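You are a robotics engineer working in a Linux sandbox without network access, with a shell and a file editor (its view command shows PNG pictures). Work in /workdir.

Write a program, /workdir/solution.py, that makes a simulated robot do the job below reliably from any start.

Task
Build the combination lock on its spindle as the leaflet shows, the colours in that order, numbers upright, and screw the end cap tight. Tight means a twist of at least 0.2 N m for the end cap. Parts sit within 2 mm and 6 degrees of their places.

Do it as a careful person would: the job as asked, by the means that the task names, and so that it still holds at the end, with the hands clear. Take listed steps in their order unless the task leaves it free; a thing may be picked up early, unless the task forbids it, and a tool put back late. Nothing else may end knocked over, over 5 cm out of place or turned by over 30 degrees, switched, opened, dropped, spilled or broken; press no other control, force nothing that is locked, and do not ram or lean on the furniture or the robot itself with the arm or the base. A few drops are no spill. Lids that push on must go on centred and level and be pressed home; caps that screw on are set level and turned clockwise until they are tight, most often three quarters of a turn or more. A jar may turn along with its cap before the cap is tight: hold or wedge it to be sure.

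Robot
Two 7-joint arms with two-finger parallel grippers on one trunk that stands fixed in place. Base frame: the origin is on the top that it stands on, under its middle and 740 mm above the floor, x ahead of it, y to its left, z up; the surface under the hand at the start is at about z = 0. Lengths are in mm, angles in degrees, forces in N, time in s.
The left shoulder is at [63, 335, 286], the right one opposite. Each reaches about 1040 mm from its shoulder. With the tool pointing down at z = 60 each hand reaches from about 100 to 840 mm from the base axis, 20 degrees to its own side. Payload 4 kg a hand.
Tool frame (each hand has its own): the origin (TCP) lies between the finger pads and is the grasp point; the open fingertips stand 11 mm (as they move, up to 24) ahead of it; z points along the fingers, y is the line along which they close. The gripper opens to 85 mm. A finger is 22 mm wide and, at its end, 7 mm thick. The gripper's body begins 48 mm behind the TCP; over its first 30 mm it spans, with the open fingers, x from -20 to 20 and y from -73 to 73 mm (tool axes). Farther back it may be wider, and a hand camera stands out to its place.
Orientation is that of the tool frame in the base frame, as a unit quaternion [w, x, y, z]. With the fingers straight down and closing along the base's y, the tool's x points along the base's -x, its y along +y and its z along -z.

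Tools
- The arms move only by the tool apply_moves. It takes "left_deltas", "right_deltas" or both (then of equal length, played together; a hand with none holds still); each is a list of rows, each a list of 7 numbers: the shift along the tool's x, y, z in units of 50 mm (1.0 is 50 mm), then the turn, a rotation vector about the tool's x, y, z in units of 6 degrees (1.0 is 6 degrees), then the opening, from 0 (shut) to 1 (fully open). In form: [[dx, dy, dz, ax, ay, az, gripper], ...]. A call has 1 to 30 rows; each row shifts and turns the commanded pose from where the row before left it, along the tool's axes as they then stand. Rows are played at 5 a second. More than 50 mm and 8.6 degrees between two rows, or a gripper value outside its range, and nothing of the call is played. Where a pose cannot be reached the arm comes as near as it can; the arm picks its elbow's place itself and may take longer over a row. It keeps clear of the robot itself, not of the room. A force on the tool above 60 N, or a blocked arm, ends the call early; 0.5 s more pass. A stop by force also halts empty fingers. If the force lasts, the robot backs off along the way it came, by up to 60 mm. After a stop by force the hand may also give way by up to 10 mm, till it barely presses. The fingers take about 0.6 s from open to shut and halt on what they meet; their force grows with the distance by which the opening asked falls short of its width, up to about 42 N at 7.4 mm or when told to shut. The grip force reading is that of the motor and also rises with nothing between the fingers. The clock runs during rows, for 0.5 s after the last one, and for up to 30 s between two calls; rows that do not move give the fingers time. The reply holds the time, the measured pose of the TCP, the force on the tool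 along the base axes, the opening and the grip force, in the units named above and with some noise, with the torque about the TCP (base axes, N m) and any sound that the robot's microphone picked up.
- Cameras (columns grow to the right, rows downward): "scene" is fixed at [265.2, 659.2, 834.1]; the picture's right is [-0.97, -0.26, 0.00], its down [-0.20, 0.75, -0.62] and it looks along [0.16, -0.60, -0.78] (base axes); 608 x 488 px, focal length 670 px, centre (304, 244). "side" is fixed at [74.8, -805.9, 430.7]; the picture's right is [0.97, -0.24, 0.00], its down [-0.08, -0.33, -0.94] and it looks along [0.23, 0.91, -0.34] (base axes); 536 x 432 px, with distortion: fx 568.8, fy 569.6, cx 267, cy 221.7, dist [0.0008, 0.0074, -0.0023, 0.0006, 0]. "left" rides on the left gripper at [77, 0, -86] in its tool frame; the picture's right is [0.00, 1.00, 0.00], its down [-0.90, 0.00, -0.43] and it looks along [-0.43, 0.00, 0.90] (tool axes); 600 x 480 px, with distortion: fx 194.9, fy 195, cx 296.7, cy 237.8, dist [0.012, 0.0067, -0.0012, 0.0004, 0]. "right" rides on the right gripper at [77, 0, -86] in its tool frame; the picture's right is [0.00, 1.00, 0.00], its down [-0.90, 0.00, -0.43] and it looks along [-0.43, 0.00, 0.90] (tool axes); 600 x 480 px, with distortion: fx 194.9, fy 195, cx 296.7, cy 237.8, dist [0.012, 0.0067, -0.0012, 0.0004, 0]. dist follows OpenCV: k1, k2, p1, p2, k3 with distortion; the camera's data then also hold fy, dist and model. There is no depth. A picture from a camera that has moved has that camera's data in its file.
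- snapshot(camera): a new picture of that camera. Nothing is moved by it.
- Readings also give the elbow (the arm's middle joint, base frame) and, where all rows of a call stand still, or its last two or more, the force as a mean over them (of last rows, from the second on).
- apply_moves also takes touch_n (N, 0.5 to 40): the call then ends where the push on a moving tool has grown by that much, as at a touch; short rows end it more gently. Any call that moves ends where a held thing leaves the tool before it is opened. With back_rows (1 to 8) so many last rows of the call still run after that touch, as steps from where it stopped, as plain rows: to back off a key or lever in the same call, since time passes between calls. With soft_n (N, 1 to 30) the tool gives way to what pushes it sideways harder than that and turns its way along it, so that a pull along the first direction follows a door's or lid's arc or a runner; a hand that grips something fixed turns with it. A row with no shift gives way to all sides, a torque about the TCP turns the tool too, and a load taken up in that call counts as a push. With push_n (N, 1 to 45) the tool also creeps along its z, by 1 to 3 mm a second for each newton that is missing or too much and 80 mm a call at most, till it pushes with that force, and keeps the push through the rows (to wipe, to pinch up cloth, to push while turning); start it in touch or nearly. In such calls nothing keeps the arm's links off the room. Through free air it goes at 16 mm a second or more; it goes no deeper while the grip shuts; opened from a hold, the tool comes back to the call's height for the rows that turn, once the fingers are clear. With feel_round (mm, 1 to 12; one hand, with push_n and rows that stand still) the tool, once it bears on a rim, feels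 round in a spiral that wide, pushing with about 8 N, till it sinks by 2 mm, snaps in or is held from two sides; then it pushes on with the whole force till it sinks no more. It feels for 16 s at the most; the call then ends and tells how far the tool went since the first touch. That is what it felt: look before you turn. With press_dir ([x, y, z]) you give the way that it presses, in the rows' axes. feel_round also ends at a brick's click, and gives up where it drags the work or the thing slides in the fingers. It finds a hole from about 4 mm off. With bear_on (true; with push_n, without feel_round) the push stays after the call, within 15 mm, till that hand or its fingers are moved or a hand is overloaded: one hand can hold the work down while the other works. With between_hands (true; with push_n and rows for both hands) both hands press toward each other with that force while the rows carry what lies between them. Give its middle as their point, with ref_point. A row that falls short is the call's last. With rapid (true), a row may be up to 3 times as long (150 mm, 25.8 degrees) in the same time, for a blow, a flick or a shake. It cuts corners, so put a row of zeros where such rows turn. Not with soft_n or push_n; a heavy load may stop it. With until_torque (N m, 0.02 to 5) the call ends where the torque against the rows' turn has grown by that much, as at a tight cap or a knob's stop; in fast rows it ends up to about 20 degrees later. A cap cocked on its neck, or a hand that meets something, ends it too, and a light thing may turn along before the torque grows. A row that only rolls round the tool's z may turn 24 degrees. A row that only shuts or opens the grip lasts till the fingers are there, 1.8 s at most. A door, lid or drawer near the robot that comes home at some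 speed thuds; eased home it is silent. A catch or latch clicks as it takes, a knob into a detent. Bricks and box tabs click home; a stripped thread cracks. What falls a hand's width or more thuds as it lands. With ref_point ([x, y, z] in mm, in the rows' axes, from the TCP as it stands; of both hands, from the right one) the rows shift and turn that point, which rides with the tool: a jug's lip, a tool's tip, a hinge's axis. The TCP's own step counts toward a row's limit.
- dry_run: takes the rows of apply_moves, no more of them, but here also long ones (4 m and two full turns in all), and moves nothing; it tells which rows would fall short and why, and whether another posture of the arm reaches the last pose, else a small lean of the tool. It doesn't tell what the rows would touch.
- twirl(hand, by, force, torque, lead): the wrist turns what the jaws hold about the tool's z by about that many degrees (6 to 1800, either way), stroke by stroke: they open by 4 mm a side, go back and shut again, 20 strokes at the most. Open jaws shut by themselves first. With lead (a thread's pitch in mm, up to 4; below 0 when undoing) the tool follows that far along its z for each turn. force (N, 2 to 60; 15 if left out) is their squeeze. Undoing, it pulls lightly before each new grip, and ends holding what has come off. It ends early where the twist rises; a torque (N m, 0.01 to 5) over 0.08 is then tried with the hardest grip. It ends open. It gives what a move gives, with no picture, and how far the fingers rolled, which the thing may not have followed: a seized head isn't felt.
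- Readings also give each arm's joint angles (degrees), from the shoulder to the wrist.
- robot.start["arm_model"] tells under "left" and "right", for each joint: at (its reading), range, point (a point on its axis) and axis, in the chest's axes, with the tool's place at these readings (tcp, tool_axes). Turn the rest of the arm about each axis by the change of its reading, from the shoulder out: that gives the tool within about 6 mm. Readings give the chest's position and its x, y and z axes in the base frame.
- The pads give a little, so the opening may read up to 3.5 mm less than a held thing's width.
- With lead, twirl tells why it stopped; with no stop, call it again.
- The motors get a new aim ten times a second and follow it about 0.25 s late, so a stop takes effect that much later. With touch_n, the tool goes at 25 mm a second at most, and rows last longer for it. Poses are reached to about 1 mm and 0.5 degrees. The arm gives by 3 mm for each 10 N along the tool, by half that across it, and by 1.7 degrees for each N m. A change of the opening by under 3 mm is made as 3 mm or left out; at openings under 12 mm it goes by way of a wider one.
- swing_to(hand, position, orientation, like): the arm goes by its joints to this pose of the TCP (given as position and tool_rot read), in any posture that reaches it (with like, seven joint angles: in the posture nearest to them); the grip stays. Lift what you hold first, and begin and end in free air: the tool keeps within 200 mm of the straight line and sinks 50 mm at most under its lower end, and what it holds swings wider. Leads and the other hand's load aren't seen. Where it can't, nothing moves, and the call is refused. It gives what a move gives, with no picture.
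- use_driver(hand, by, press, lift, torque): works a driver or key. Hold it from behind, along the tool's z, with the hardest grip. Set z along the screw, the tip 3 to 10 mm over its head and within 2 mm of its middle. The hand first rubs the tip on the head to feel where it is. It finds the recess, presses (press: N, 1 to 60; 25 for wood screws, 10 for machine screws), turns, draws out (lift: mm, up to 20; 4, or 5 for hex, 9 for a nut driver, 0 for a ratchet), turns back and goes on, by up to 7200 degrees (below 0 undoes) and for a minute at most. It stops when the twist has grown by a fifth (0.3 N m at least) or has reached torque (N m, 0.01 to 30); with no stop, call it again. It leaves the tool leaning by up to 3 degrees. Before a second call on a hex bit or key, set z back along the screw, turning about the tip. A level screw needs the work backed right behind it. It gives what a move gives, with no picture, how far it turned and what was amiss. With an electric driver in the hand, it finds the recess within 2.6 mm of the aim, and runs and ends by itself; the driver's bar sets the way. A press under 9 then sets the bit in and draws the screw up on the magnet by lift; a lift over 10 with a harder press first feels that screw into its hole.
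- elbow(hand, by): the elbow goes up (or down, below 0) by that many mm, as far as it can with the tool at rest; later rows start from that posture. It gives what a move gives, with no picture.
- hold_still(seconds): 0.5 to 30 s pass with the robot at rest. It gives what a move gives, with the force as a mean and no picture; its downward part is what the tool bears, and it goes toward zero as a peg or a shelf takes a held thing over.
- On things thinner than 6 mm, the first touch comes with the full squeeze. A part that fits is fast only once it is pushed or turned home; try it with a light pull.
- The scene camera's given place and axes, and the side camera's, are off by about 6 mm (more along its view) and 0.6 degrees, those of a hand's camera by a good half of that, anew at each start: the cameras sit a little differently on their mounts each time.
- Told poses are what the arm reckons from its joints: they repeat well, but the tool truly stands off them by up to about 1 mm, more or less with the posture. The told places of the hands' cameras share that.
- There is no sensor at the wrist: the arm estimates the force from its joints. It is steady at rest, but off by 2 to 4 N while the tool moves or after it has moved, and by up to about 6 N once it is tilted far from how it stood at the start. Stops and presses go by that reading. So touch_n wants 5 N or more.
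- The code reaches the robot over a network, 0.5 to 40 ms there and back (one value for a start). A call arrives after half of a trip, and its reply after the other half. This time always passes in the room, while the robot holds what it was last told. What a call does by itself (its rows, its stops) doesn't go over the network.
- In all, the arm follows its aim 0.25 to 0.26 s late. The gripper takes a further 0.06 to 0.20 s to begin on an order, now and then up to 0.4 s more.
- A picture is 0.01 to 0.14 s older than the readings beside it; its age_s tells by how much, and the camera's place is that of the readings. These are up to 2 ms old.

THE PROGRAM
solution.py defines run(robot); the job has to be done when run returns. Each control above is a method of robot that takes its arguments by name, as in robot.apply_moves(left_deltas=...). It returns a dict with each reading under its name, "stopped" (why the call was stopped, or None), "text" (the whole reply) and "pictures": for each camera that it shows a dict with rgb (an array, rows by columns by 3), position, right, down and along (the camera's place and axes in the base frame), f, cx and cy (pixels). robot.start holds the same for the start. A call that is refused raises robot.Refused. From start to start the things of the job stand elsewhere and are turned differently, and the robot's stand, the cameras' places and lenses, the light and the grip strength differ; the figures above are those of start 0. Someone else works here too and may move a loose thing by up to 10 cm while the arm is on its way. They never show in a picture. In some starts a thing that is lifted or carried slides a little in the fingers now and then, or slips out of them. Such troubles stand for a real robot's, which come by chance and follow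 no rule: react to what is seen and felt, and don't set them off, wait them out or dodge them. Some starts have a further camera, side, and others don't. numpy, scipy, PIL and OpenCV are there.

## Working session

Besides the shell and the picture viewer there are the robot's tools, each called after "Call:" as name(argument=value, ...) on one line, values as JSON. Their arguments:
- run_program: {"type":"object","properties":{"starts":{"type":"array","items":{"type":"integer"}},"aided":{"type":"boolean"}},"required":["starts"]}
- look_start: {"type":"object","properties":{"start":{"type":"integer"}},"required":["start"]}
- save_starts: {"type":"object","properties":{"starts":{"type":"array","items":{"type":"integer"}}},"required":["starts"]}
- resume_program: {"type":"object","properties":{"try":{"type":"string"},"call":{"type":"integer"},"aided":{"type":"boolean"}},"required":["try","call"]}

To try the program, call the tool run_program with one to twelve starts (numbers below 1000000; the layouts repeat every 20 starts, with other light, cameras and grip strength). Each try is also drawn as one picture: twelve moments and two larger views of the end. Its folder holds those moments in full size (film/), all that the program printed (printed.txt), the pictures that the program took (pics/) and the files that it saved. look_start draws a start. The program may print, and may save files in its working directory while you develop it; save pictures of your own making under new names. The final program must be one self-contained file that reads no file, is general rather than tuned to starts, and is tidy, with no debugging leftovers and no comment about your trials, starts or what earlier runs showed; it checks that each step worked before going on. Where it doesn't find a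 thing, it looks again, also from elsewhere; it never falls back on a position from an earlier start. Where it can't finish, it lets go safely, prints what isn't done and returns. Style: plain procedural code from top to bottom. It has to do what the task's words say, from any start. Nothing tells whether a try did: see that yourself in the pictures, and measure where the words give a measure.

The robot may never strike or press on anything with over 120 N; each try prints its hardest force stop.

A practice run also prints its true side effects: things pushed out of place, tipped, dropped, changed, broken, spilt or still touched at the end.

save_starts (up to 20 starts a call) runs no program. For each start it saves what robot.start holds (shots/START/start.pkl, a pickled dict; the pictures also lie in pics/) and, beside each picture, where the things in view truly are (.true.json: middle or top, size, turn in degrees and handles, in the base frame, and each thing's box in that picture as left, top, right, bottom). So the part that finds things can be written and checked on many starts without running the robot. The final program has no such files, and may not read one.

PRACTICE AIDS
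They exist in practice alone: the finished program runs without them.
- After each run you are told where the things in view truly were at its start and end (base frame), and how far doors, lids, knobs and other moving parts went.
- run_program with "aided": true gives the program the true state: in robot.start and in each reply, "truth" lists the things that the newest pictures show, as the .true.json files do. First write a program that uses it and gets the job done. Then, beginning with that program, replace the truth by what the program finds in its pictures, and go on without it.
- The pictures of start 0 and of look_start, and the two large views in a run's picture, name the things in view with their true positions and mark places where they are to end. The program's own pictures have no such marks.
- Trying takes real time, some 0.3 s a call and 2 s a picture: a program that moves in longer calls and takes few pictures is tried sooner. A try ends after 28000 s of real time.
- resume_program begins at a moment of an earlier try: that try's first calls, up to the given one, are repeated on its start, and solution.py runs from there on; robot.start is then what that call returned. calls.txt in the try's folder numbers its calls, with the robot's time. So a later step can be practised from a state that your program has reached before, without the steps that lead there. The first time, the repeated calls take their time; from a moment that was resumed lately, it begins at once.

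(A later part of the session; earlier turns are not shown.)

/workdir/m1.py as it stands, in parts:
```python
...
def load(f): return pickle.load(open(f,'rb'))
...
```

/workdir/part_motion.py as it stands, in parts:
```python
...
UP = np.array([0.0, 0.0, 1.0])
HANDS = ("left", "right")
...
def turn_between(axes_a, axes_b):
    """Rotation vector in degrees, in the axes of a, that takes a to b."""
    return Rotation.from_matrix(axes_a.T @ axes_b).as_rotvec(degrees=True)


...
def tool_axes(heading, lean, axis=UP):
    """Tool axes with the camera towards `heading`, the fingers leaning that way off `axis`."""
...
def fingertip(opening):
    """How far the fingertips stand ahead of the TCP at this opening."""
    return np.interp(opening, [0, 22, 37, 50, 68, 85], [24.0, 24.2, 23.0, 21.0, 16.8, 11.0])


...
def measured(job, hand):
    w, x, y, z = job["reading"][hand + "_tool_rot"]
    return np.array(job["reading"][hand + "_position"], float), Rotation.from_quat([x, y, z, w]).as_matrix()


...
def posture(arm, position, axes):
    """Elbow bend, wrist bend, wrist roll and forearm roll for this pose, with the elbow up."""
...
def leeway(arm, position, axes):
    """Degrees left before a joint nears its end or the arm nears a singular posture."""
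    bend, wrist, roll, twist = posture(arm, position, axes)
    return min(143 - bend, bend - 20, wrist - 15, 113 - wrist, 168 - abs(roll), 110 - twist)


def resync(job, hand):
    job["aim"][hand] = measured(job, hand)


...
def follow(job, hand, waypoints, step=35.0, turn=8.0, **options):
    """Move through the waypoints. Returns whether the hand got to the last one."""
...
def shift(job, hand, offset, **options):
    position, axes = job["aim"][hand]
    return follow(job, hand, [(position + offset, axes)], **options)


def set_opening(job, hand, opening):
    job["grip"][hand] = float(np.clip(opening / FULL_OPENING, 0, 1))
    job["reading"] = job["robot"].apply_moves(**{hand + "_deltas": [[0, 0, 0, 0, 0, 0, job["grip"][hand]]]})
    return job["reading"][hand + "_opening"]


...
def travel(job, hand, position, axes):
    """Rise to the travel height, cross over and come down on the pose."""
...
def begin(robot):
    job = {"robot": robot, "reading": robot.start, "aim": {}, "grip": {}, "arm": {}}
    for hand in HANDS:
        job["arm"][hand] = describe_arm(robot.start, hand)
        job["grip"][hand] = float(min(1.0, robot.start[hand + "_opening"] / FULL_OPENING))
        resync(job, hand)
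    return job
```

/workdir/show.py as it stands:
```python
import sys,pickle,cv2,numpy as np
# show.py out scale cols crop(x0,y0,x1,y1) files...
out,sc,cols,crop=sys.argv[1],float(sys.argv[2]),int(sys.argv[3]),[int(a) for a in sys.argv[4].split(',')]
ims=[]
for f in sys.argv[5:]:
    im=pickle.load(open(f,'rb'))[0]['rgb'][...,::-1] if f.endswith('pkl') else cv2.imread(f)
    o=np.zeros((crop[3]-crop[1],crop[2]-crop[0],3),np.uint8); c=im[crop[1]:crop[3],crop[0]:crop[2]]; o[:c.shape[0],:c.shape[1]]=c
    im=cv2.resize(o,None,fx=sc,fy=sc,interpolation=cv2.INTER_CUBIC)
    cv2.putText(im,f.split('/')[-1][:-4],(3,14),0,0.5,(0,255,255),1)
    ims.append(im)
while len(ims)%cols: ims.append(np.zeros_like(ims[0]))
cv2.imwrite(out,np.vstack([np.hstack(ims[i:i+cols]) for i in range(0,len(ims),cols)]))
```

```bash
cd /workdir; cat > solution.py <<'E'
import sys; sys.path.insert(0,'/workdir')
from part_motion import *
import pickle
np.set_printoptions(precision=1,suppress=True,linewidth=200)
SH={'hub':(11,12),'ring':(18.5,12),'spacer':(16.5,3),'collar':(18.5,11),'cap':(16.5,19)}
def kind(n): return next(k for k,w in [('hub','hub'),('spacer','spacer'),('ring','number'),('collar','collar'),('cap','cap')] if w in n)
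def grasp(c,k,hd,lean,low):
    R,H=SH[k]; ax=tool_axes(hd,lean); out=tool_axes(hd,0)[:,0]
    return c+UP*(-H/2+low)-out*np.interp(lean,[0,33],[11,1.5])-ax@[-11,0,fingertip(2*R)],ax
def run(robot):
    job=begin(robot)
    def snap(h,name):
        r=robot.snapshot(camera=h)
        pickle.dump((dict(r['pictures'][h]),{k:v for k,v in job['reading'].items() if k!='pictures'},r.get('truth')),open(name+'.pkl','wb'))
        return r['truth']
    def say(h,t):
        r=job['reading']; print('  ',t,np.array(r[h+'_position']),r[h+'_ft_force'],r[h+'_opening'],r[h+'_finger_force'],np.array(r[h+'_joint angles']).round(),(r['stopped'] or '')[:75],r['time_s'])
    things=[t for t in robot.start['truth']]
    sp=min([t['centre'] for t in things if 'spacer' in t['name']],key=lambda c:c[1])
    S=np.array([sp[0]-110,sp[1]-36.3,0])
    order=['hub']
    for c in ['blue','yellow','red','green']: order+=[c,'spacer','hub']
    order+=['orange','collar','cap']
    park={'left':(np.array([380,420,300.]),tool_axes(150,0)),'right':(np.array([380,-420,300.]),tool_axes(-150,0))}
    park={'left':(np.array([380,420,300.]),tool_axes(120,0)),'right':(np.array([380,-420,300.]),tool_axes(-120,0))}
    for h in HANDS: travel(job,h,*park[h])
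    base=45; last=None
    for i,name in enumerate(order):
        t=next(t for t in things if name in t['name']); things.remove(t)
        c=np.array(t['centre'],float); k=kind(t['name']); R,H=SH[k]
        if k=='spacer': c[2]=18.5
        lean=0 if k=='cap' else 33
        best=[]
        for h in HANDS:
            arm=job['arm'][h]
            put=max((min(leeway(arm,*grasp(S+UP*z,k,hd,lean,2)) for z in (50,170)),hd) for hd in range(-180,180,10))
            for hd in range(-180,180,10):
                p,ax=grasp(c,k,hd,lean,-5 if k=='spacer' else 3.5)
                back=c-S; bad=np.linalg.norm((c-ax[:,2]*130-S)[:2])<90 or np.linalg.norm((c+ax[:,0]*80-ax[:,2]*100-S)[:2])<35 or (c-ax[:,2]*130)[0]>S[0]+170
                best.append((min(leeway(arm,p,ax),leeway(arm,p+UP*160,ax),put[0],20)-100*bad-3*(h!=last),h,hd,put[1]))
        sc,h,hd,hp=max(best)
        if last and last!=h: travel(job,last,*park[last])
        last=h
        print(i,name,c,h,hd,hp,round(sc))
        p,ax=grasp(c,k,hd,lean,-5 if k=='spacer' else 3.5)
        inhand=ax.T@(c-p)
        set_opening(job,h,2*R+14)
        travel(job,h,p+UP*30,ax); snap(h,f'{i:02}a')
        follow(job,h,[(p,ax)],step=4,touch_n=8); say(h,'down')
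        set_opening(job,h,0); say(h,'grip')
        shift(job,h,UP*25,step=8); snap(h,f'{i:02}b')
        ax=tool_axes(hp,lean)
        p=S-ax@inhand
        travel(job,h,p+UP*165,ax)
        follow(job,h,[(p+UP*(137+H/2+4),ax)],step=8); say(h,'over'); snap(h,f'{i:02}c')
        if k=='cap':
            follow(job,h,[(p+UP*(120),ax)],step=2,touch_n=6); say(h,'touch')
            r=job['reading']=robot.twirl(hand=h,by=1080,force=15,torque=0.35,lead=1.5); print(r['text'])
            resync(job,h); shift(job,h,UP*40); snap(h,'end'); break
        goal=base+H/2+(6.5 if k=='spacer' else -2)
        ok=follow(job,h,[(p+UP*goal,ax)],step=4,touch_n=8); say(h,f'in {ok}')
        print('   centre',measured(job,h)[0]+ax@inhand-S,'seat',base+H/2)
        set_opening(job,h,2*R+14)
        follow(job,h,[(p+UP*165,ax)],step=15)
        tr=snap(h,f'{i:02}d')
        print('   ',[(t['name'][:6],t['centre'],t['tilt']) for t in tr if np.hypot(*(np.array(t['centre'])-S)[:2])<15][-3:])
        if k!='hub': base+=H
E
```

```text
(no output)
```

Call:
run_program(starts=[19], aided=true)

```text
start 19: the program ran to its end; ended at 480 s after 280 calls; force stops 0; side effects: none; picture: runs/006_start19/film.png
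truly, at the start (base frame, mm): code hub middle [327.0, 147.0, 15.0], turned 106.0 degrees; blue number ring middle [298.0, -154.0, 15.0], turned -145.0 degrees; spacer ring middle [395.0, 209.0, 19.0], turned -90.0 degrees; code hub middle [415.0, 261.0, 15.0], turned 127.0 degrees; yellow number ring middle [400.0, -286.0, 15.0], turned 75.0 degrees; spacer ring middle [395.0, 141.0, 19.0], turned -90.0 degrees; code hub middle [176.0, 240.0, 6.0], turned 114.0 degrees; red number ring middle [336.0, -279.0, 15.0], turned -47.0 degrees; spacer ring middle [395.0, 73.0, 19.0], turned -90.0 degrees; code hub middle [236.0, 155.0, 15.0], turned -122.0 degrees; green number ring middle [225.0, -314.0, 15.0], turned -166.0 degrees; spacer ring middle [395.0, 5.0, 19.0], turned -90.0 degrees; code hub middle [212.0, 202.0, 15.0], turned 79.0 degrees; orange number ring middle [237.0, -193.0, 15.0], turned -84.0 degrees; reset collar middle [426.0, -73.0, 15.0], turned -63.0 degrees; end cap middle [412.0, -214.0, 19.0], turned 101.0 degrees
truly, at the end (base frame, mm): code hub middle [285.0, -30.0, 49.0], turned -134.0 degrees; blue number ring middle [284.0, -29.0, 49.0], turned -170.0 degrees; spacer ring middle [256.0, -38.0, 24.0], turned 87.0 degrees; code hub middle [233.0, -2.0, 20.0], turned -58.0 degrees; yellow number ring middle [359.0, -62.0, 15.0], turned 170.0 degrees; spacer ring middle [286.0, -29.0, 57.0], turned 52.0 degrees; code hub middle [285.0, -30.0, 65.0], turned -61.0 degrees; red number ring middle [336.0, -279.0, 15.0], turned -47.0 degrees; spacer ring middle [285.0, -29.0, 72.0], turned 70.0 degrees; code hub middle [236.0, 155.0, 15.0], turned -122.0 degrees; green number ring middle [225.0, -314.0, 15.0], turned -166.0 degrees; spacer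 ring middle [285.0, -30.0, 75.0], turned -171.0 degrees; code hub middle [212.0, 202.0, 15.0], turned 79.0 degrees; orange number ring middle [237.0, -193.0, 15.0], turned -84.0 degrees; reset collar middle [285.0, -30.0, 83.0], turned 100.0 degrees; end cap middle [286.0, -29.0, 139.0], turned 20.0 degrees
   66.   28.   79. -127.]  373.1
   over [280.3 -33.1 169.7] [0.2, -0.6, 1.5] 0.0 18.0 [  84.   29.    3.  106.   38.   58. -125.]  377.4
   in False [280.1 -33.8 163.9] [0.2, -2.0, 2.2] 0.0 18.0 [  84.   30.    3.  106.   38.   57. -126.] stopped in row 4 (left hand): the force on the tool changed by as much as w 378.8
   centre [ -0.4  -0.9 141.1] seat 111.0
    [('code h', [285.0, -30.0, 65.0], 180), ('spacer', [285.0, -30.0, 72.0], 0), ('spacer', [285.0, -30.0, 76.0], 0)]
14 collar [426. -73.  15.] left 60 -130 20
   down [423.8 -76.7  39.1] [0.9, -0.9, 2.0] 51.1 0.1 [  68.   61.   11.   66.   19.   72. -130.]  387.2
   grip [423.7 -76.7  39.3] [1.0, -1.0, 2.4] 37.2 23.8 [  68.   61.   11.   66.   19.   72. -130.]  388.1
   over [288.1 -27.  170.1] [1.8, -2.5, 1.9] 37.2 23.7 [ -9.  51. -73. 108.  23.  45.  63.]  398.1
   in False [287.6 -27.1 155.9] [1.3, -2.1, 2.0] 37.2 24.0 [ -8.  52. -72. 109.  24.  44.  63.] stopped in row 6 (left hand): the force on the tool changed by as much as w 399.8
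   centre [ -0.5   0.5 132.6] seat 122.5
    [('spacer', [285.0, -30.0, 72.0], 0), ('spacer', [285.0, -31.0, 75.0], 0), ('reset ', [285.0, -30.0, 83.0], 0)]
15 cap [ 412. -214.   19.] left 170 170 20
   down [ 413.1 -213.7   36.6] [0.6, -1.2, 1.9] 47.2 0.1 [ 38.  73. -58.  54.  56.  76. 106.]  409.2
   grip [ 413.2 -213.8   36.6] [0.8, -1.2, 1.9] 32.8 23.6 [ 38.  73. -58.  54.  56.  76. 106.]  410.8
   over [285.4 -30.7 167.3] [2.4, -1.6, 1.3] 32.8 23.6 [ 16.  44. -70. 101.  45.  68.  90.]  416.5
   touch [285.8 -31.3 160.5] [1.6, -1.2, 3.1] 32.8 23.6 [ 17.  45. -69. 102.  46.  68.  89.] stopped in row 7 (left hand): the force on the tool changed by as much as w 418.4
time_s: 479.3
left_position: [284.4, -30.0, 156.9]
left_tool_rot: [-0.002, 0.706, 0.708, -0.009]
left_ft_force: [0.5, -1.0, 1.0]
left_mean force: [0.35, -1.07, 0.96]
left_ft_torque: [0.04, -0.01, -0.12]
left_opening: 50.0
left_finger_force: 0.1
left_joint angles: [14.7, 48.5, -74.1, 102.3, 49.3, 69.2, 166.5]
left_elbow: [364.2, 260.9, 569.0]
right_position: [378.0, -420.6, 300.3]
right_tool_rot: [0.002, -0.498, 0.867, 0.001]
right_ft_force: [0.5, -1.0, 1.2]
right_mean force: [0.5, -1.0, 1.2]
right_ft_torque: [0.14, 0.04, 0.07]
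right_opening: 36.0
right_finger_force: 0.1
right_joint angles: [91.5, -20.4, 88.9, 105.1, 20.8, 76.1, -128.1]
right_elbow: [74.9, -469.9, 681.9]
chest position: [0.1, -0.1, 285.8]
chest axes: [[1.0, 0.0, 0.0], [0.0, 1.0, 0.0], [0.0, 0.0, 1.0]]
fingers rolled: 800.0
strokes: 5
```

```bash
cd /workdir; cut -c1-190 runs/006_start19/printed.txt | head -88; python3 show.py v/a.png 2.2 6 230,210,370,340 runs/006_start19/0{0,1,2,3,4,5}{a,c,d}.pkl runs/006_start19/{14c,14d,15a,15b,15c,end}.pkl
```

```text
0 hub [327. 147.  15.] right 170 -30 17
   down [330.8 146.1  40.6] [1.0, 0.9, 0.8] 35.6 0.0 [ 43.  62.  -6.  64. -22.  75. 134.]  26.4
   grip [330.8 146.1  40.5] [0.9, 0.7, 0.7] 22.0 23.3 [ 43.  62.  -6.  64. -22.  75. 134.]  27.5
   over [279.5 -29.3 172.2] [-0.8, -0.5, 1.1] 22.0 23.1 [125.  42.  71. 114.  -8.  50. -84.]  38.0
   in False [279.7 -29.4 169. ] [0.3, -0.5, 1.6] 22.0 23.9 [124.  41.  68. 114.  -6.  49. -86.] stopped in row 3 (right hand): the force on the tool changed by as much as  39.2
   centre [ -0.6  -0.8 145.2] seat 51.0
    [('code h', [285.0, -30.0, 49.0], 0)]
1 blue [ 298. -154.   15.] left 40 20 17
   down [ 294.3 -156.4   37.1] [1.8, -1.0, 0.9] 51.1 0.1 [  73.   61.  -14.   69.   41.   76. -142.]  60.2
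   grip [ 294.4 -157.2   36.7] [1.7, -0.2, 0.6] 37.2 23.5 [  73.   61.  -14.   70.   41.   76. -142.]  61.6
   over [280.2 -32.5 170. ] [1.4, -2.9, 2.4] 37.2 23.7 [  67.   31.  -21.  106.   47.   65. -134.]  69.2
   in False [280.3 -33.8 166.4] [1.3, -1.0, 0.9] 37.2 23.8 [  67.   31.  -20.  106.   48.   65. -135.] stopped in row 4 (left hand): the force on the tool changed by as much as w 70.5
   centre [ -0.2  -0.9 143.6] seat 51.0
    [('code h', [284.0, -31.0, 49.0], 0), ('blue n', [284.0, -30.0, 49.0], 0)]
2 spacer [395.  209.   18.5] right 140 -30 17
   down [397.7 206.6  38.5] [-0.4, 0.4, 0.5] 47.6 0.1 [ 42.  63.   0.  62. -37.  66. 116.]  91.7
   grip [397.7 206.7  38.7] [-0.6, 0.3, 0.7] 32.8 23.1 [ 42.  63.   0.  62. -37.  66. 116.]  92.8
   over [279.5 -27.8 163.3] [0.8, -0.9, 2.4] 32.8 23.9 [121.  39.  63. 114.  -2.  48. -92.]  103.3
   in False [279.3 -28.1 159.4] [-0.4, -0.5, 2.2] 32.8 23.5 [120.  39.  62. 114.  -2.  47. -92.] stopped in row 3 (right hand): the force on the tool changed by as much as  104.6
   centre [ -1.4   0.7 140.4] seat 58.5
    [('code h', [284.0, -31.0, 49.0], 0), ('blue n', [284.0, -30.0, 49.0], 0), ('spacer', [282.0, -30.0, 134.0], 55)]
3 hub [415. 261.  15.] right 120 -30 20
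   down [417.9 256.7  39.8] [-0.3, 1.0, 0.8] 36.0 0.1 [ 35.  64. -22.  64. -17.  46.  88.]  116.2
   grip [417.9 256.6  39.7] [-0.3, 0.5, 0.6] 22.0 23.6 [ 35.  64. -22.  64. -17.  46.  88.]  117.3
   over [280.3 -28.6 171.3] [-0.3, 0.2, 2.3] 22.0 23.4 [121.  37.  62. 114.   1.  48. -94.]  125.5
   in False [280.4 -28.6 171. ] [-0.3, -0.9, 2.3] 21.6 23.7 [121.  37.  62. 114.   1.  48. -94.] stopped in row 2 (right hand): the force on the tool changed by as much as  126.5
   centre [  0.1  -0.  147.2] seat 66.0
    [('code h', [284.0, -31.0, 49.0], 0), ('blue n', [284.0, -30.0, 49.0], 0), ('spacer', [278.0, -30.0, 131.0], 80)]
4 yellow [ 400. -286.   15.] left 10 20 17
   down [ 394.6 -286.9   38.1] [0.2, -0.3, 1.8] 50.8 0.0 [  72.   68.   -9.   50.   46.   67. -106.]  141.7
   grip [ 394.6 -286.7   38.5] [0.0, -0.6, 2.1] 37.2 24.1 [  72.   68.   -9.   50.   46.   67. -106.]  143.1
   over [280.4 -32.1 171.1] [1.2, -1.9, 4.5] 37.2 23.9 [  74.   30.  -11.  106.   44.   62. -130.]  149.4
   in False [280.3 -32.1 170.8] [0.6, -2.6, 0.5] 37.2 23.4 [  74.   30.  -11.  106.   43.   62. -130.] stopped in row 3 (left hand): the force on the tool changed by as much as w 150.5
   centre [ -0.2   0.8 148. ] seat 66.0
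    [('code h', [284.0, -31.0, 49.0], 0), ('blue n', [283.0, -30.0, 49.0], 0), ('spacer', [278.0, -31.0, 131.0], 81)]
5 spacer [395.  141.   18.5] left -120 20 18
   down [398.2 144.2  36.5] [1.6, -1.7, 1.3] 47.2 0.0 [-36.  76. -74. 110.  50.  52.  65.]  163.5
   grip [397.7 144.5  36.9] [2.2, -1.9, 0.8] 33.2 24.0 [-36.  76. -74. 110.  49.  52.  65.]  165.1
   over [281.1 -33.5 165.4] [-0.3, 0.8, 6.0] 33.2 24.0 [  78.   30.   -5.  107.   41.   59. -129.]  173.7
   in False [281.4 -33.7 164.1] [0.7, -0.1, 0.5] 33.2 23.8 [  78.   30.   -5.  107.   41.   59. -129.] stopped in row 3 (left hand): the force on the tool changed by as much as w 174.8
   centre [  1.1  -0.7 145.1] seat 73.5
    [('code h', [284.0, -31.0, 49.0], 0), ('blue n', [283.0, -30.0, 49.0], 0), ('spacer', [285.0, -30.0, 57.0], 0)]
6 hub [176. 240.   6.] right 170 -30 17
   down [180.5 238.7  30.9] [1.3, 0.1, 0.5] 36.0 0.0 [ 65.  61.   8.  68. -41.  69. 130.]  196.6
   grip [180.5 238.7  31.1] [1.3, 0.1, 1.1] 22.0 23.8 [ 65.  61.   8.  69. -41.  69. 130.]  197.8
   over [279.6 -28.5 171.7] [0.6, 0.4, 0.5] 22.0 23.6 [122.  39.  66. 114.  -3.  49. -90.]  208.9
   in True [279.3 -28.6 103.3] [1.6, 0.1, 2.6] 22.0 23.6 [115.  44.  53. 117.  -1.  38. -98.]  212.8
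   centre [-1.  -0.  79.5] seat 81.0
    [('blue n', [284.0, -30.0, 49.0], 0), ('spacer', [286.0, -30.0, 57.0], 0), ('code h', [285.0, -31.0, 65.0], 180)]
7 red [ 336. -279.   15.] left 10 20 17
   down [ 334.9 -216.   177.5] [1.0, -1.4, 0.6] 50.8 0.0 [  54.   64.  -65.   60.   79.  102. -126.]  230.3
   grip [ 334.8 -216.1  177.6] [1.1, -1.3, 0.6] 0.0 19.2 [  54.   64.  -65.   60.   79.  102. -126.]  231.7
   over [280.  -34.1 170. ] [1.4, -1.9, -0.1] 0.0 19.3 [  40.   52.  -71.  105.   70.   95. -153.]  239.8
   in False [280.3 -33.8 164.4] [1.3, -0.8, 2.3] 0.0 19.4 [  41.   52.  -71.  105.   70.   95. -154.] stopped in row 4 (left hand): the force on the tool changed by as much as w 241.1
   centre [ -0.2  -0.9 141.6] seat 81.0
    [('blue n', [283.0, -30.0, 49.0], 0), ('spacer', [285.0, -30.0, 57.0], 0), ('code h', [285.0, -31.0, 65.0], 180)]
8 spacer [395.   73.   18.5] left -110 20 20
   down [396.4  77.   38.2] [1.0, -2.6, 1.5] 47.6 0.1 [ -26.  107. -109.  114.   85.   84.   25.]  252.1
   grip [396.4  77.   38.3] [1.2, -2.8, 1.6] 33.2 23.9 [ -26.  107. -109.  114.   85.   84.   25.]  253.2
   over [279.7 -34.1 161.9] [1.4, -0.1, 1.2] 33.2 23.9 [  42.   51.  -68.  105.   70.   93. -154.]  261.5
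   in False [280.1 -32.9 143.3] [1.3, -0.5, 0.3] 33.2 23.3 [  42.   53.  -67.  106.   71.   92. -156.] stopped in row 7 (left hand): the force on the tool changed by as much as w 263.5
   centre [ -0.2   0.1 124.3] seat 88.5
    [('spacer', [285.0, -31.0, 57.0], 0), ('code h', [285.0, -31.0, 65.0], 180), ('spacer', [285.0, -30.0, 72.0], 0)]
9 hub [236. 155.  15.] right 170 -30 17
   down [262.   74.4 202. ] [0.1, -0.8, 0.3] 36.0 0.1 [175. -54.  94. 107.  38.  54.  40.]  280.8
   grip [262.4  75.2 202. ] [0.7, -0.4, 0.4] 0.0 19.4 [176. -55.  94. 106.  38.  55.  40.]  281.9
   over [274.3  25.3 211.1] [-0.3, -2.4, 1.7] 0.0 19.2 [175. -30.  93. 123.  57.  47. -60.]  288.5
   in False [274.1  25.3 210.9] [-0.3, -2.4, 0.8] 0.0 19.5 [175. -30.  93. 124.  57.  46. -61.]  289.3
   centre [ -6.2  53.9 187.1] seat 96.0
    [('spacer', [285.0, -31.0, 57.0], 0), ('code h', [285.0, -31.0, 65.0], 180), ('spacer', [285.0, -30.0, 72.0], 0)]
10 green [ 225. -314.   15.] left 0 20 17
   down [ 232.1 -258.7  194.1] [0.3, 0.1, 0.9] 51.1 0.1 [  66.   61.  -60.   59.   75.  100. -124.]  305.4
   grip [ 232.2 -258.5  195.1] [0.7, -0.4, 1.0] 0.0 19.3 [  66.   61.  -60.   59.   75.  100. -124.]  306.5
   over [281.8 -33.5 170.3] [1.9, 0.0, 0.8] 0.0 19.3 [  42.   47.  -65.  105.   67.   90. -150.]  311.1
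   in False [281.8 -33.5 164.1] [1.1, -0.9, 2.0] 0.0 19.5 [  43.   48.  -64.  105.   67.   89. -151.] stopped in row 4 (left hand): the force on the tool changed by as much as w 312.5
   centre [  1.3  -0.6 141.3] seat 96.0
    [('spacer', [285.0, -30.0, 57.0], 0), ('code h', [285.0, -30.0, 65.0], 180), ('spacer', [285.0, -30.0, 72.0], 0)]
11 spacer [395.    5.   18.5] left 70 20 20
   down [392.5  -0.   38. ] [0.4, 1.0, 2.2] 47.2 0.0 [  41.   62.  -38.   81.   53.   84. -164.]  321.7
   grip [392.4  -0.1  37.9] [0.4, 1.1, 2.5] 33.5 24.2 [  41.   62.  -38.   81.   53.   84. -164.]  322.8
   over [279.1 -32.6 161.9] [-0.1, -1.2, 0.0] 33.5 23.8 [  47.   42.  -54.  106.   62.   82. -148.]  328.9
   in False [279.9 -32.7 142.6] [0.6, -0.4, 0.6] 33.2 23.7 [  48.   44.  -52.  107.   64.   80. -150.] stopped in row 8 (left hand): the force on the tool changed by as much as w 331.1
   centre [ -0.4   0.3 123.6] seat 103.5
    [('code h', [285.0, -30.0, 65.0], 180), ('spacer', [285.0, -30.0, 72.0], 0), ('spacer', [285.0, -31.0, 76.0], 0)]
12 hub [212. 202.  15.] right 170 -30 17
   down [248.8  80.3 208.5] [-1.2, -0.9, -0.1] 36.0 0.0 [175. -47.  94. 113.  42.  46.  18.]  347.2
   grip [249.1  80.8 208.5] [-0.3, -0.1, 0.0] 0.0 19.0 [175. -47.  94. 113.  42.  46.  18.]  348.3
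   over [263.2  38.3 218.4] [0.4, -1.3, 1.0] 0.0 19.7 [175. -28.  93. 125.  58.  43. -60.]  354.4
```

View /workdir/v/a.png

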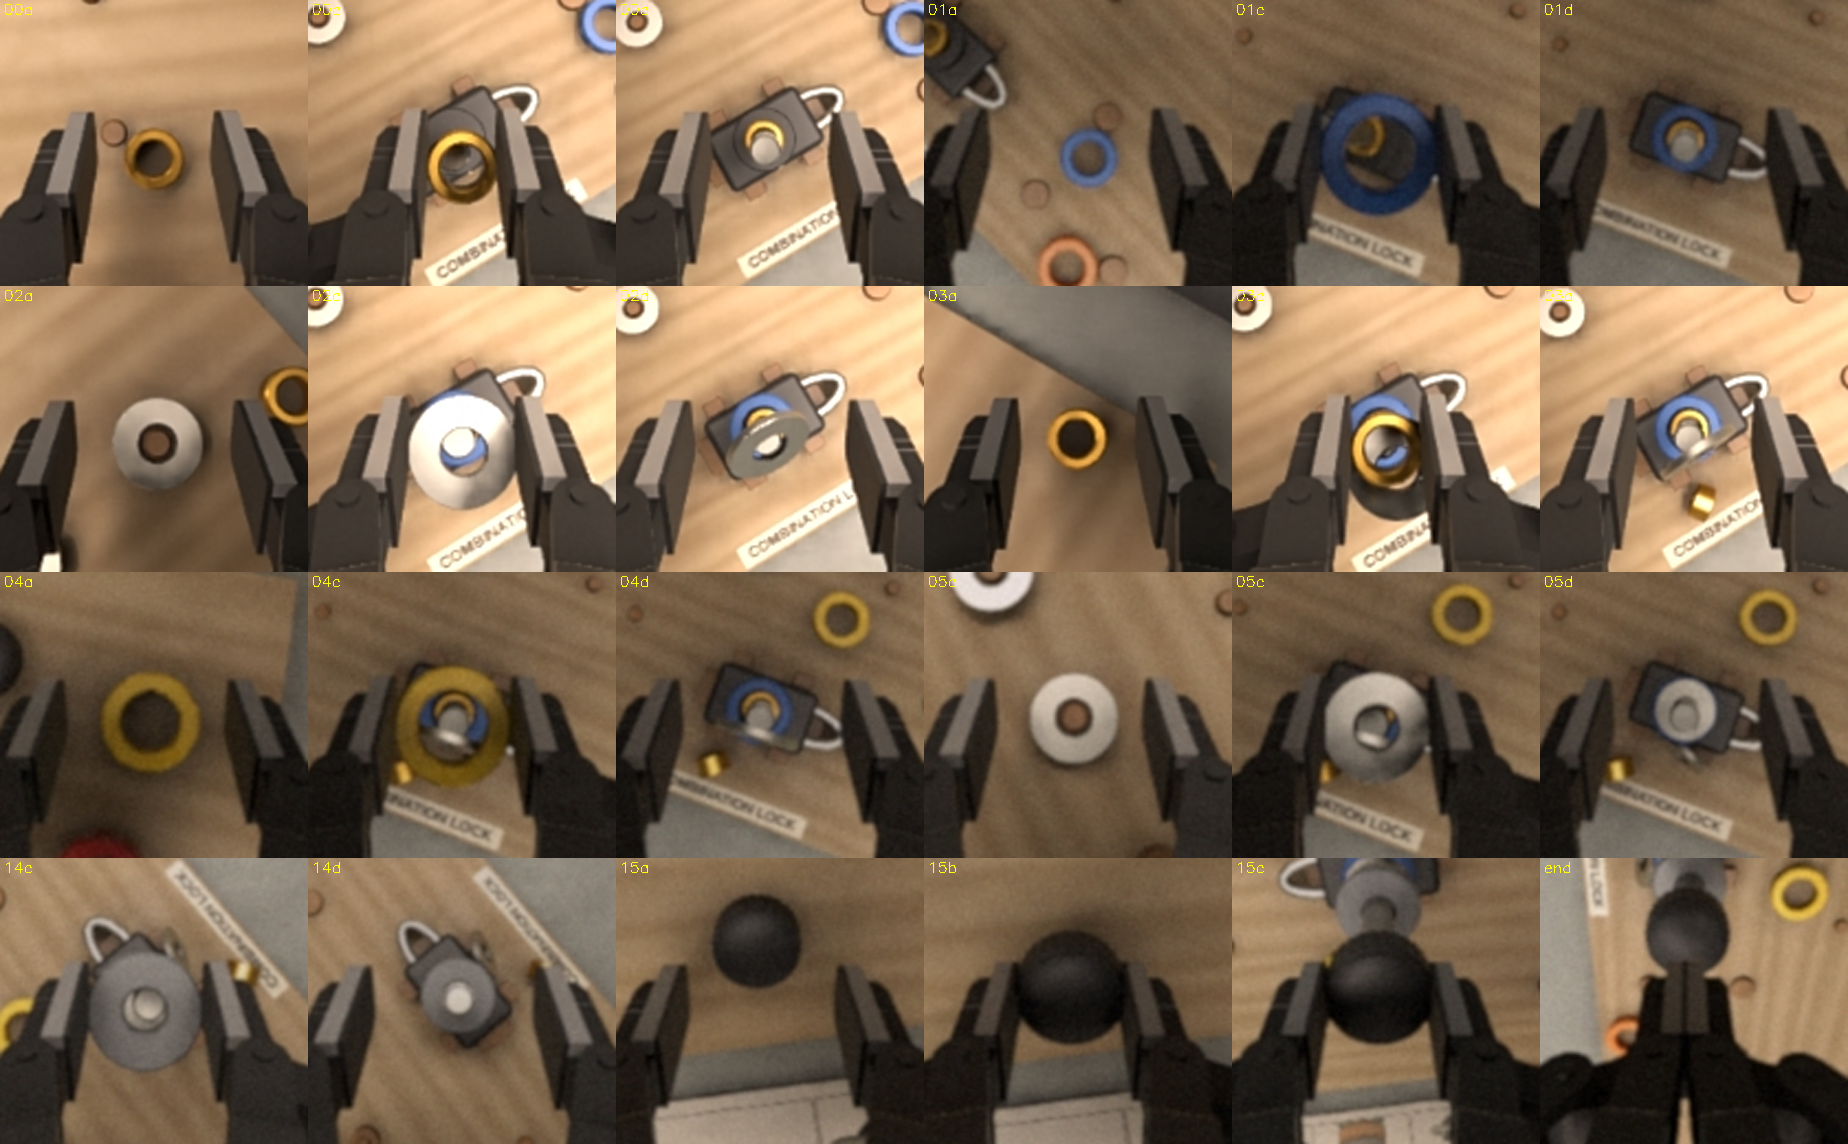

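```bash
cd /workdir; tail -4 runs/006_start19/printed.txt; tail -3 runs/006_start19/calls.txt; python3 - <<'E'
from dev import *
import cv2
out=[]
for n in ['01b','01c','01d','06c','08c','11c','14c','00c']:
    c,r,t=pickle.load(open(f'runs/006_start19/{n}.pkl','rb'))
    im=(255*(c['rgb'][235:320,255:340,::-1]/255.)**0.7).astype(np.uint8)
    out.append(cv2.resize(im,None,fx=5,fy=5,interpolation=cv2.INTER_CUBIC))
    print(n,c['position'],c['age_s'],[(x['name'],x['centre'],x['tilt']) for x in t if x['centre'][2]>30])
cv2.imwrite('v/a.png',np.vstack([np.hstack(out[:4]),np.hstack(out[4:])]))
E
```

```text
chest position: [0.1, -0.1, 285.8]
chest axes: [[1.0, 0.0, 0.0], [0.0, 1.0, 0.0], [0.0, 0.0, 1.0]]
fingers rolled: 800.0
strokes: 5
278 479.3 s twirl
279 480.2 s apply_moves
280 480.2 s snapshot
01b [ 306.9 -145.3  177.1] 0.022 [('code hub', [285.0, -30.0, 49.0], 0), ('blue number ring', [298.0, -154.0, 41.0], 0)]
01c [296.5 -26.1 284.7] 0.046 [('code hub', [285.0, -24.0, 54.0], 9), ('blue number ring', [285.0, -32.0, 148.0], 1)]
01d [295.3 -26.6 302.8] 0.034 [('code hub', [284.0, -31.0, 49.0], 0), ('blue number ring', [284.0, -30.0, 49.0], 0)]
06c [295.8 -38.3 286.5] 0.049 [('code hub', [284.0, -31.0, 49.0], 0), ('blue number ring', [283.0, -30.0, 49.0], 0), ('spacer ring', [285.0, -30.0, 57.0], 0), ('code hub', [283.0, -31.0, 146.0], 179)]
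08c [295.4 -28.2 276.4] 0.03 [('code hub', [284.0, -31.0, 49.0], 0), ('blue number ring', [283.0, -30.0, 49.0], 0), ('spacer ring', [285.0, -30.0, 57.0], 0), ('code hub', [285.0, -31.0, 65.0], 180), ('spacer ring', [285.0, -32.0, 143.0], 1)]
11c [295.6 -26.8 276.3] 0.04 [('code hub', [284.0, -30.0, 49.0], 0), ('blue number ring', [283.0, -30.0, 49.0], 0), ('spacer ring', [285.0, -30.0, 57.0], 0), ('code hub', [285.0, -30.0, 65.0], 180), ('spacer ring', [285.0, -30.0, 72.0], 0), ('spacer ring', [285.0, -31.0, 143.0], 0)]
14c [276.  -40.2 284.5] 0.018 [('code hub', [284.0, -31.0, 49.0], 0), ('blue number ring', [283.0, -30.0, 49.0], 0), ('spacer ring', [285.0, -30.0, 57.0], 0), ('code hub', [285.0, -30.0, 65.0], 180), ('spacer ring', [285.0, -30.0, 72.0], 0), ('spacer ring', [285.0, -30.0, 76.0], 0), ('reset collar', [287.0, -30.0, 145.0], 0)]
00c [295.4 -39.1 286.9] 0.018 [('code hub', [281.0, -32.0, 147.0], 1)]
```

View /workdir/v/a.png

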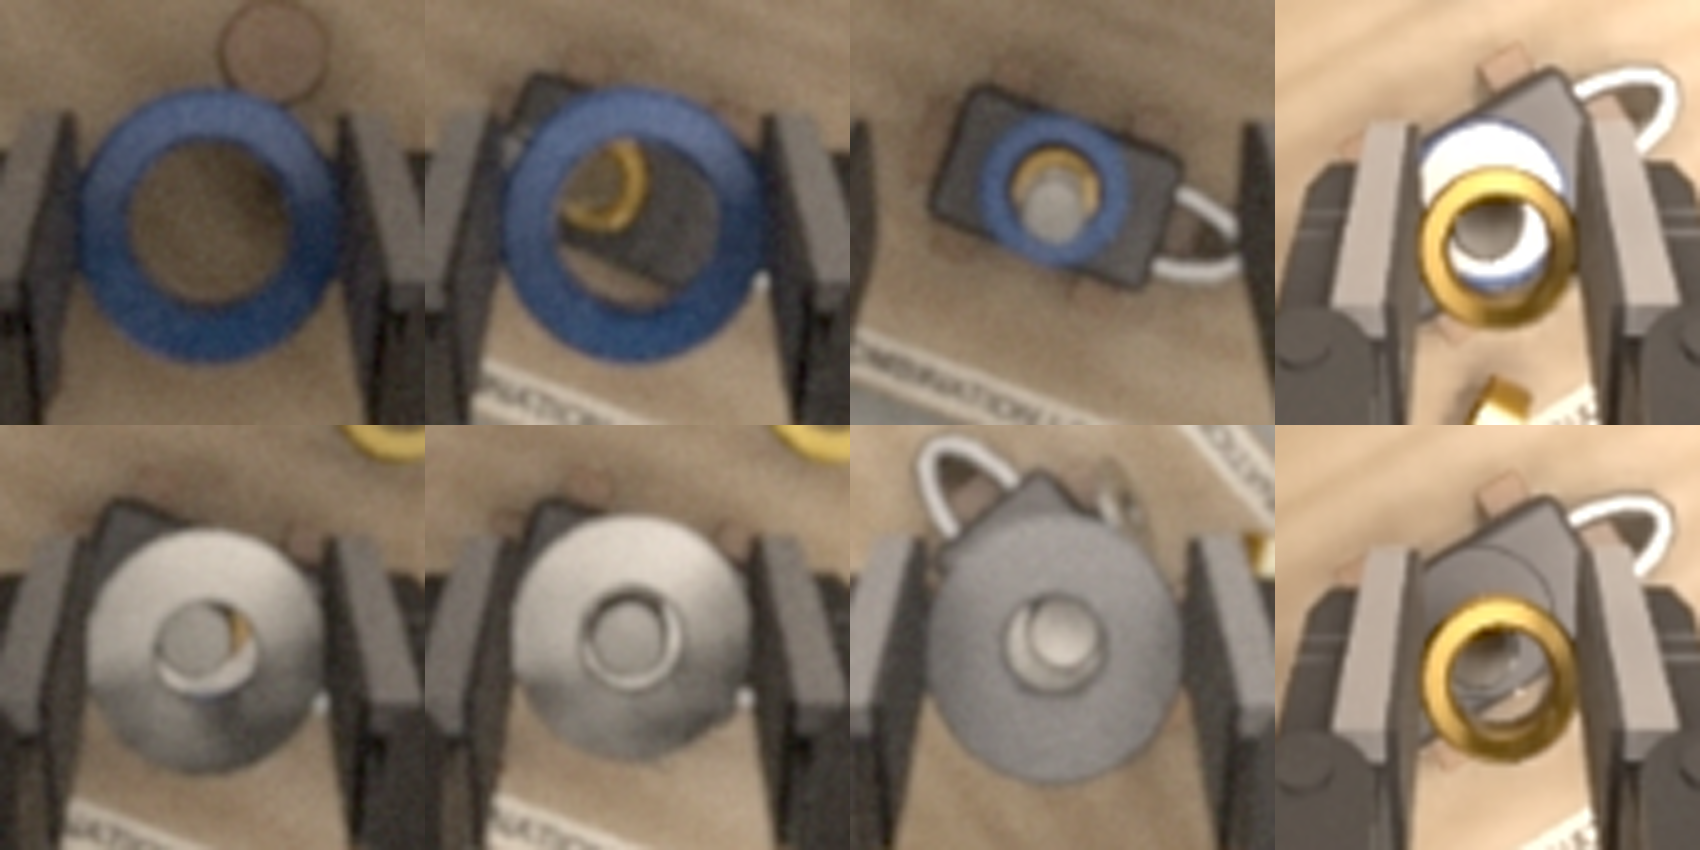

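```bash
cd /workdir
cat > solution.py <<'E'
import sys; sys.path.insert(0,'/workdir')
import part_motion
from part_motion import *
import pickle
np.set_printoptions(precision=1,suppress=True,linewidth=200)
def run(robot):
    job=begin(robot)
    old=part_motion.resync
    def rs(job,h):
        at,ax=measured(job,h); p,a=job['aim'][h]; r=job['reading']
        print('      RESYNC',at-p,turn_between(a,ax),at,np.array(r[h+'_joint angles']).round(),r['stopped'],[l for l in r['text'].split('\n') if not l.startswith(('left_','right_','chest','time_s'))])
        old(job,h)
    part_motion.resync=rs
    def say(h,t):
        r=job['reading']; print('  ',t,measured(job,h)[0]-job['aim'][h][0],np.array(r[h+'_joint angles']).round(),np.array(posture(job['arm'][h],*job['aim'][h])).round(),r[h+'_elbow'][2],r['time_s'])
    park={'left':(np.array([380,420,300.]),tool_axes(120,0)),'right':(np.array([380,-420,300.]),tool_axes(-120,0))}
    for h in HANDS: say(h,travel(job,h,*park[h]))
    for h,seq in [('left',[(298,-154,40),(285,-31,20),(400,-286,10),(285,-31,20),(395,141,-120),(285,-31,-150),(300,280,-130),(285,-31,-150),(225,-314,0),(285,-31,20)]),('right',[(327,147,170),(285,-31,-30),(236,155,170),(285,-31,150),(225,-314,150),(285,-31,150),(225,-408,150),(285,-31,150)])]:
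        for x,y,hd in seq:
            say(h,f'{x},{y},{hd} {travel(job,h,np.array([x,y,190.]),tool_axes(hd,33))}')
            job['reading']=r=robot.elbow(hand=h,by=300)
            say(h,'   elbow')
        print(r['text'][-300:])
        say(h,travel(job,h,*park[h]))
    p,a=job['aim']['right']
    q=Rotation.from_matrix(a).as_quat()
    r=job['reading']=robot.swing_to(hand='right',position=list(p),orientation=[q[3],*q[:3]],like=[-15,10,0,100,0,70,-100]); say('right','swing'); print(r['text'][-300:])
E
```

```text
(no output)
```

Call:
run_program(starts=[19])

```text
start 19: the program ran to its end; ended at 120 s after 46 calls; force stops 0; side effects: none; picture: runs/007_start19/film.png
truly, at the start (base frame, mm): code hub middle [327.0, 147.0, 15.0], turned 106.0 degrees; blue number ring middle [298.0, -154.0, 15.0], turned -145.0 degrees; spacer ring middle [395.0, 209.0, 19.0], turned -90.0 degrees; code hub middle [415.0, 261.0, 15.0], turned 127.0 degrees; yellow number ring middle [400.0, -286.0, 15.0], turned 75.0 degrees; spacer ring middle [395.0, 141.0, 19.0], turned -90.0 degrees; code hub middle [176.0, 240.0, 6.0], turned 114.0 degrees; red number ring middle [336.0, -279.0, 15.0], turned -47.0 degrees; spacer ring middle [395.0, 73.0, 19.0], turned -90.0 degrees; code hub middle [236.0, 155.0, 15.0], turned -122.0 degrees; green number ring middle [225.0, -314.0, 15.0], turned -166.0 degrees; spacer ring middle [395.0, 5.0, 19.0], turned -90.0 degrees; code hub middle [212.0, 202.0, 15.0], turned 79.0 degrees; orange number ring middle [237.0, -193.0, 15.0], turned -84.0 degrees; reset collar middle [426.0, -73.0, 15.0], turned -63.0 degrees; end cap middle [412.0, -214.0, 19.0], turned 101.0 degrees
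truly, at the end (base frame, mm): code hub middle [327.0, 147.0, 15.0], turned 106.0 degrees; blue number ring middle [298.0, -154.0, 15.0], turned -145.0 degrees; spacer ring middle [395.0, 209.0, 19.0], turned -90.0 degrees; code hub middle [415.0, 261.0, 15.0], turned 127.0 degrees; yellow number ring middle [400.0, -286.0, 15.0], turned 75.0 degrees; spacer ring middle [395.0, 141.0, 19.0], turned -90.0 degrees; code hub middle [176.0, 240.0, 6.0], turned 114.0 degrees; red number ring middle [336.0, -279.0, 15.0], turned -47.0 degrees; spacer ring middle [395.0, 73.0, 19.0], turned -90.0 degrees; code hub middle [236.0, 155.0, 15.0], turned -122.0 degrees; green number ring middle [225.0, -314.0, 15.0], turned -166.0 degrees; spacer ring middle [395.0, 5.0, 19.0], turned -90.0 degrees; code hub middle [212.0, 202.0, 15.0], turned 79.0 degrees; orange number ring middle [237.0, -193.0, 15.0], turned -84.0 degrees; reset collar middle [426.0, -73.0, 15.0], turned -63.0 degrees; end cap middle [412.0, -214.0, 19.0], turned 101.0 degrees
 104.   0.] 704.0 61.0
   327,147,170 True [-1.3 -0.5  1.1] [ 44.  51.  -5.  58. -23.  90. 127.] [ 58.  91. 128.  27.] 553.0 70.4
      elbow [-1.5 -0.6  0.6] [ 44.  51.  -5.  59. -24.  90. 127.] [ 58.  91. 128.  27.] 552.9 71.2
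   285,-31,-30 True [-0.6  0.2  1.2] [122.  36.  66. 113.   1.  51. -91.] [ 111.   62. -130.   36.] 621.0 78.0
      elbow [-0.8 -0.6  1.3] [  98.   24.   26.  112.   26.   56. -119.] [ 111.   62. -130.   36.] 667.1 80.1
   236,155,170 True [-0.8 -0.3  0.8] [ 32.  51. -45.  72.   2.  75. 104.] [ 73.  81. 126.  29.] 553.0 86.4
      elbow [-1.5 -0.7  0.9] [ 46.  44. -13.  73. -22.  78. 121.] [ 73.  81. 126.  29.] 587.8 88.2
   285,-31,150 True [-0.6 -1.1  1.3] [ 23.  28.  -9. 104. -27.  67. 133.] [104.  69. 136.  30.] 658.1 89.9
      elbow [-0.1 -0.3  0.6] [ 23.  28.  -9. 104. -27.  68. 133.] [104.  69. 136.  30.] 658.0 90.8
   225,-314,150 True [-0.3 -0.3  1.9] [ -8.  16.   6. 124. -11.  73. 170.] [124.  72. 168.  10.] 691.0 93.2
      elbow [-0.2 -0.5  1.4] [ -8.  16.   6. 124. -11.  73. 170.] [124.  72. 168.  10.] 691.0 94.0
   285,-31,150 True [-0.3  0.2  1.1] [  6.  32. -34. 103. -14.  63. 120.] [104.  69. 136.  30.] 643.1 97.8
      elbow [-0.6 -0.3  1.1] [ 26.  28.  -6. 104. -28.  68. 134.] [104.  69. 136.  30.] 658.9 99.5
   225,-408,150 True [-0.  -0.7  1.6] [-35.  20.  -9. 118.   1.  76. 175.] [118.  75. 178.   1.] 682.0 102.5
      elbow [0.5 0.1 1.5] [-34.  20.  -9. 118.   1.  75. 175.] [118.  75. 178.   1.] 682.0 103.3
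   285,-31,150 True [-0.9  1.4  1. ] [ -4.  38. -52. 103.  -3.  61. 107.] [104.  69. 136.  30.] 618.9 108.0
      elbow [-1.1  0.8  0.7] [ 14.  30. -22. 104. -21.  65. 126.] [104.  69. 136.  30.] 653.1 109.8
ing: 85.2
right_finger_force: 0.1
right_joint angles: [14.5, 29.5, -22.3, 103.8, -21.1, 64.7, 126.4]
right_elbow: [260.1, -283.9, 653.1]
right hand out of reach, approached as far as the arm can: row 1
chest position: [0.1, -0.1, 285.8]
chest axes: [[1.0, 0.0, 0.0], [0.0, 1.0, 0.0], [0.0, 0.0, 1.0]]
   True [0.8 1.2 1.5] [ -30.    5.  -16.  102.    2.   73. -106.] [ 103.   72. -104.    0.] 704.8 118.6
   swing [0.1 0.3 0.2] [ -21.    5.   -6.  103.    0.   72. -105.] [ 103.   72. -104.    0.] 705.1 119.9
e: [-0.5, -0.9, 1.1]
right_ft_torque: [0.09, -0.11, 0.02]
right_opening: 85.2
right_finger_force: 0.2
right_joint angles: [-21.1, 4.7, -5.5, 103.0, 0.3, 72.4, -104.6]
right_elbow: [90.0, -347.1, 705.1]
chest position: [0.1, -0.1, 285.8]
chest axes: [[1.0, 0.0, 0.0], [0.0, 1.0, 0.0], [0.0, 0.0, 1.0]]
```

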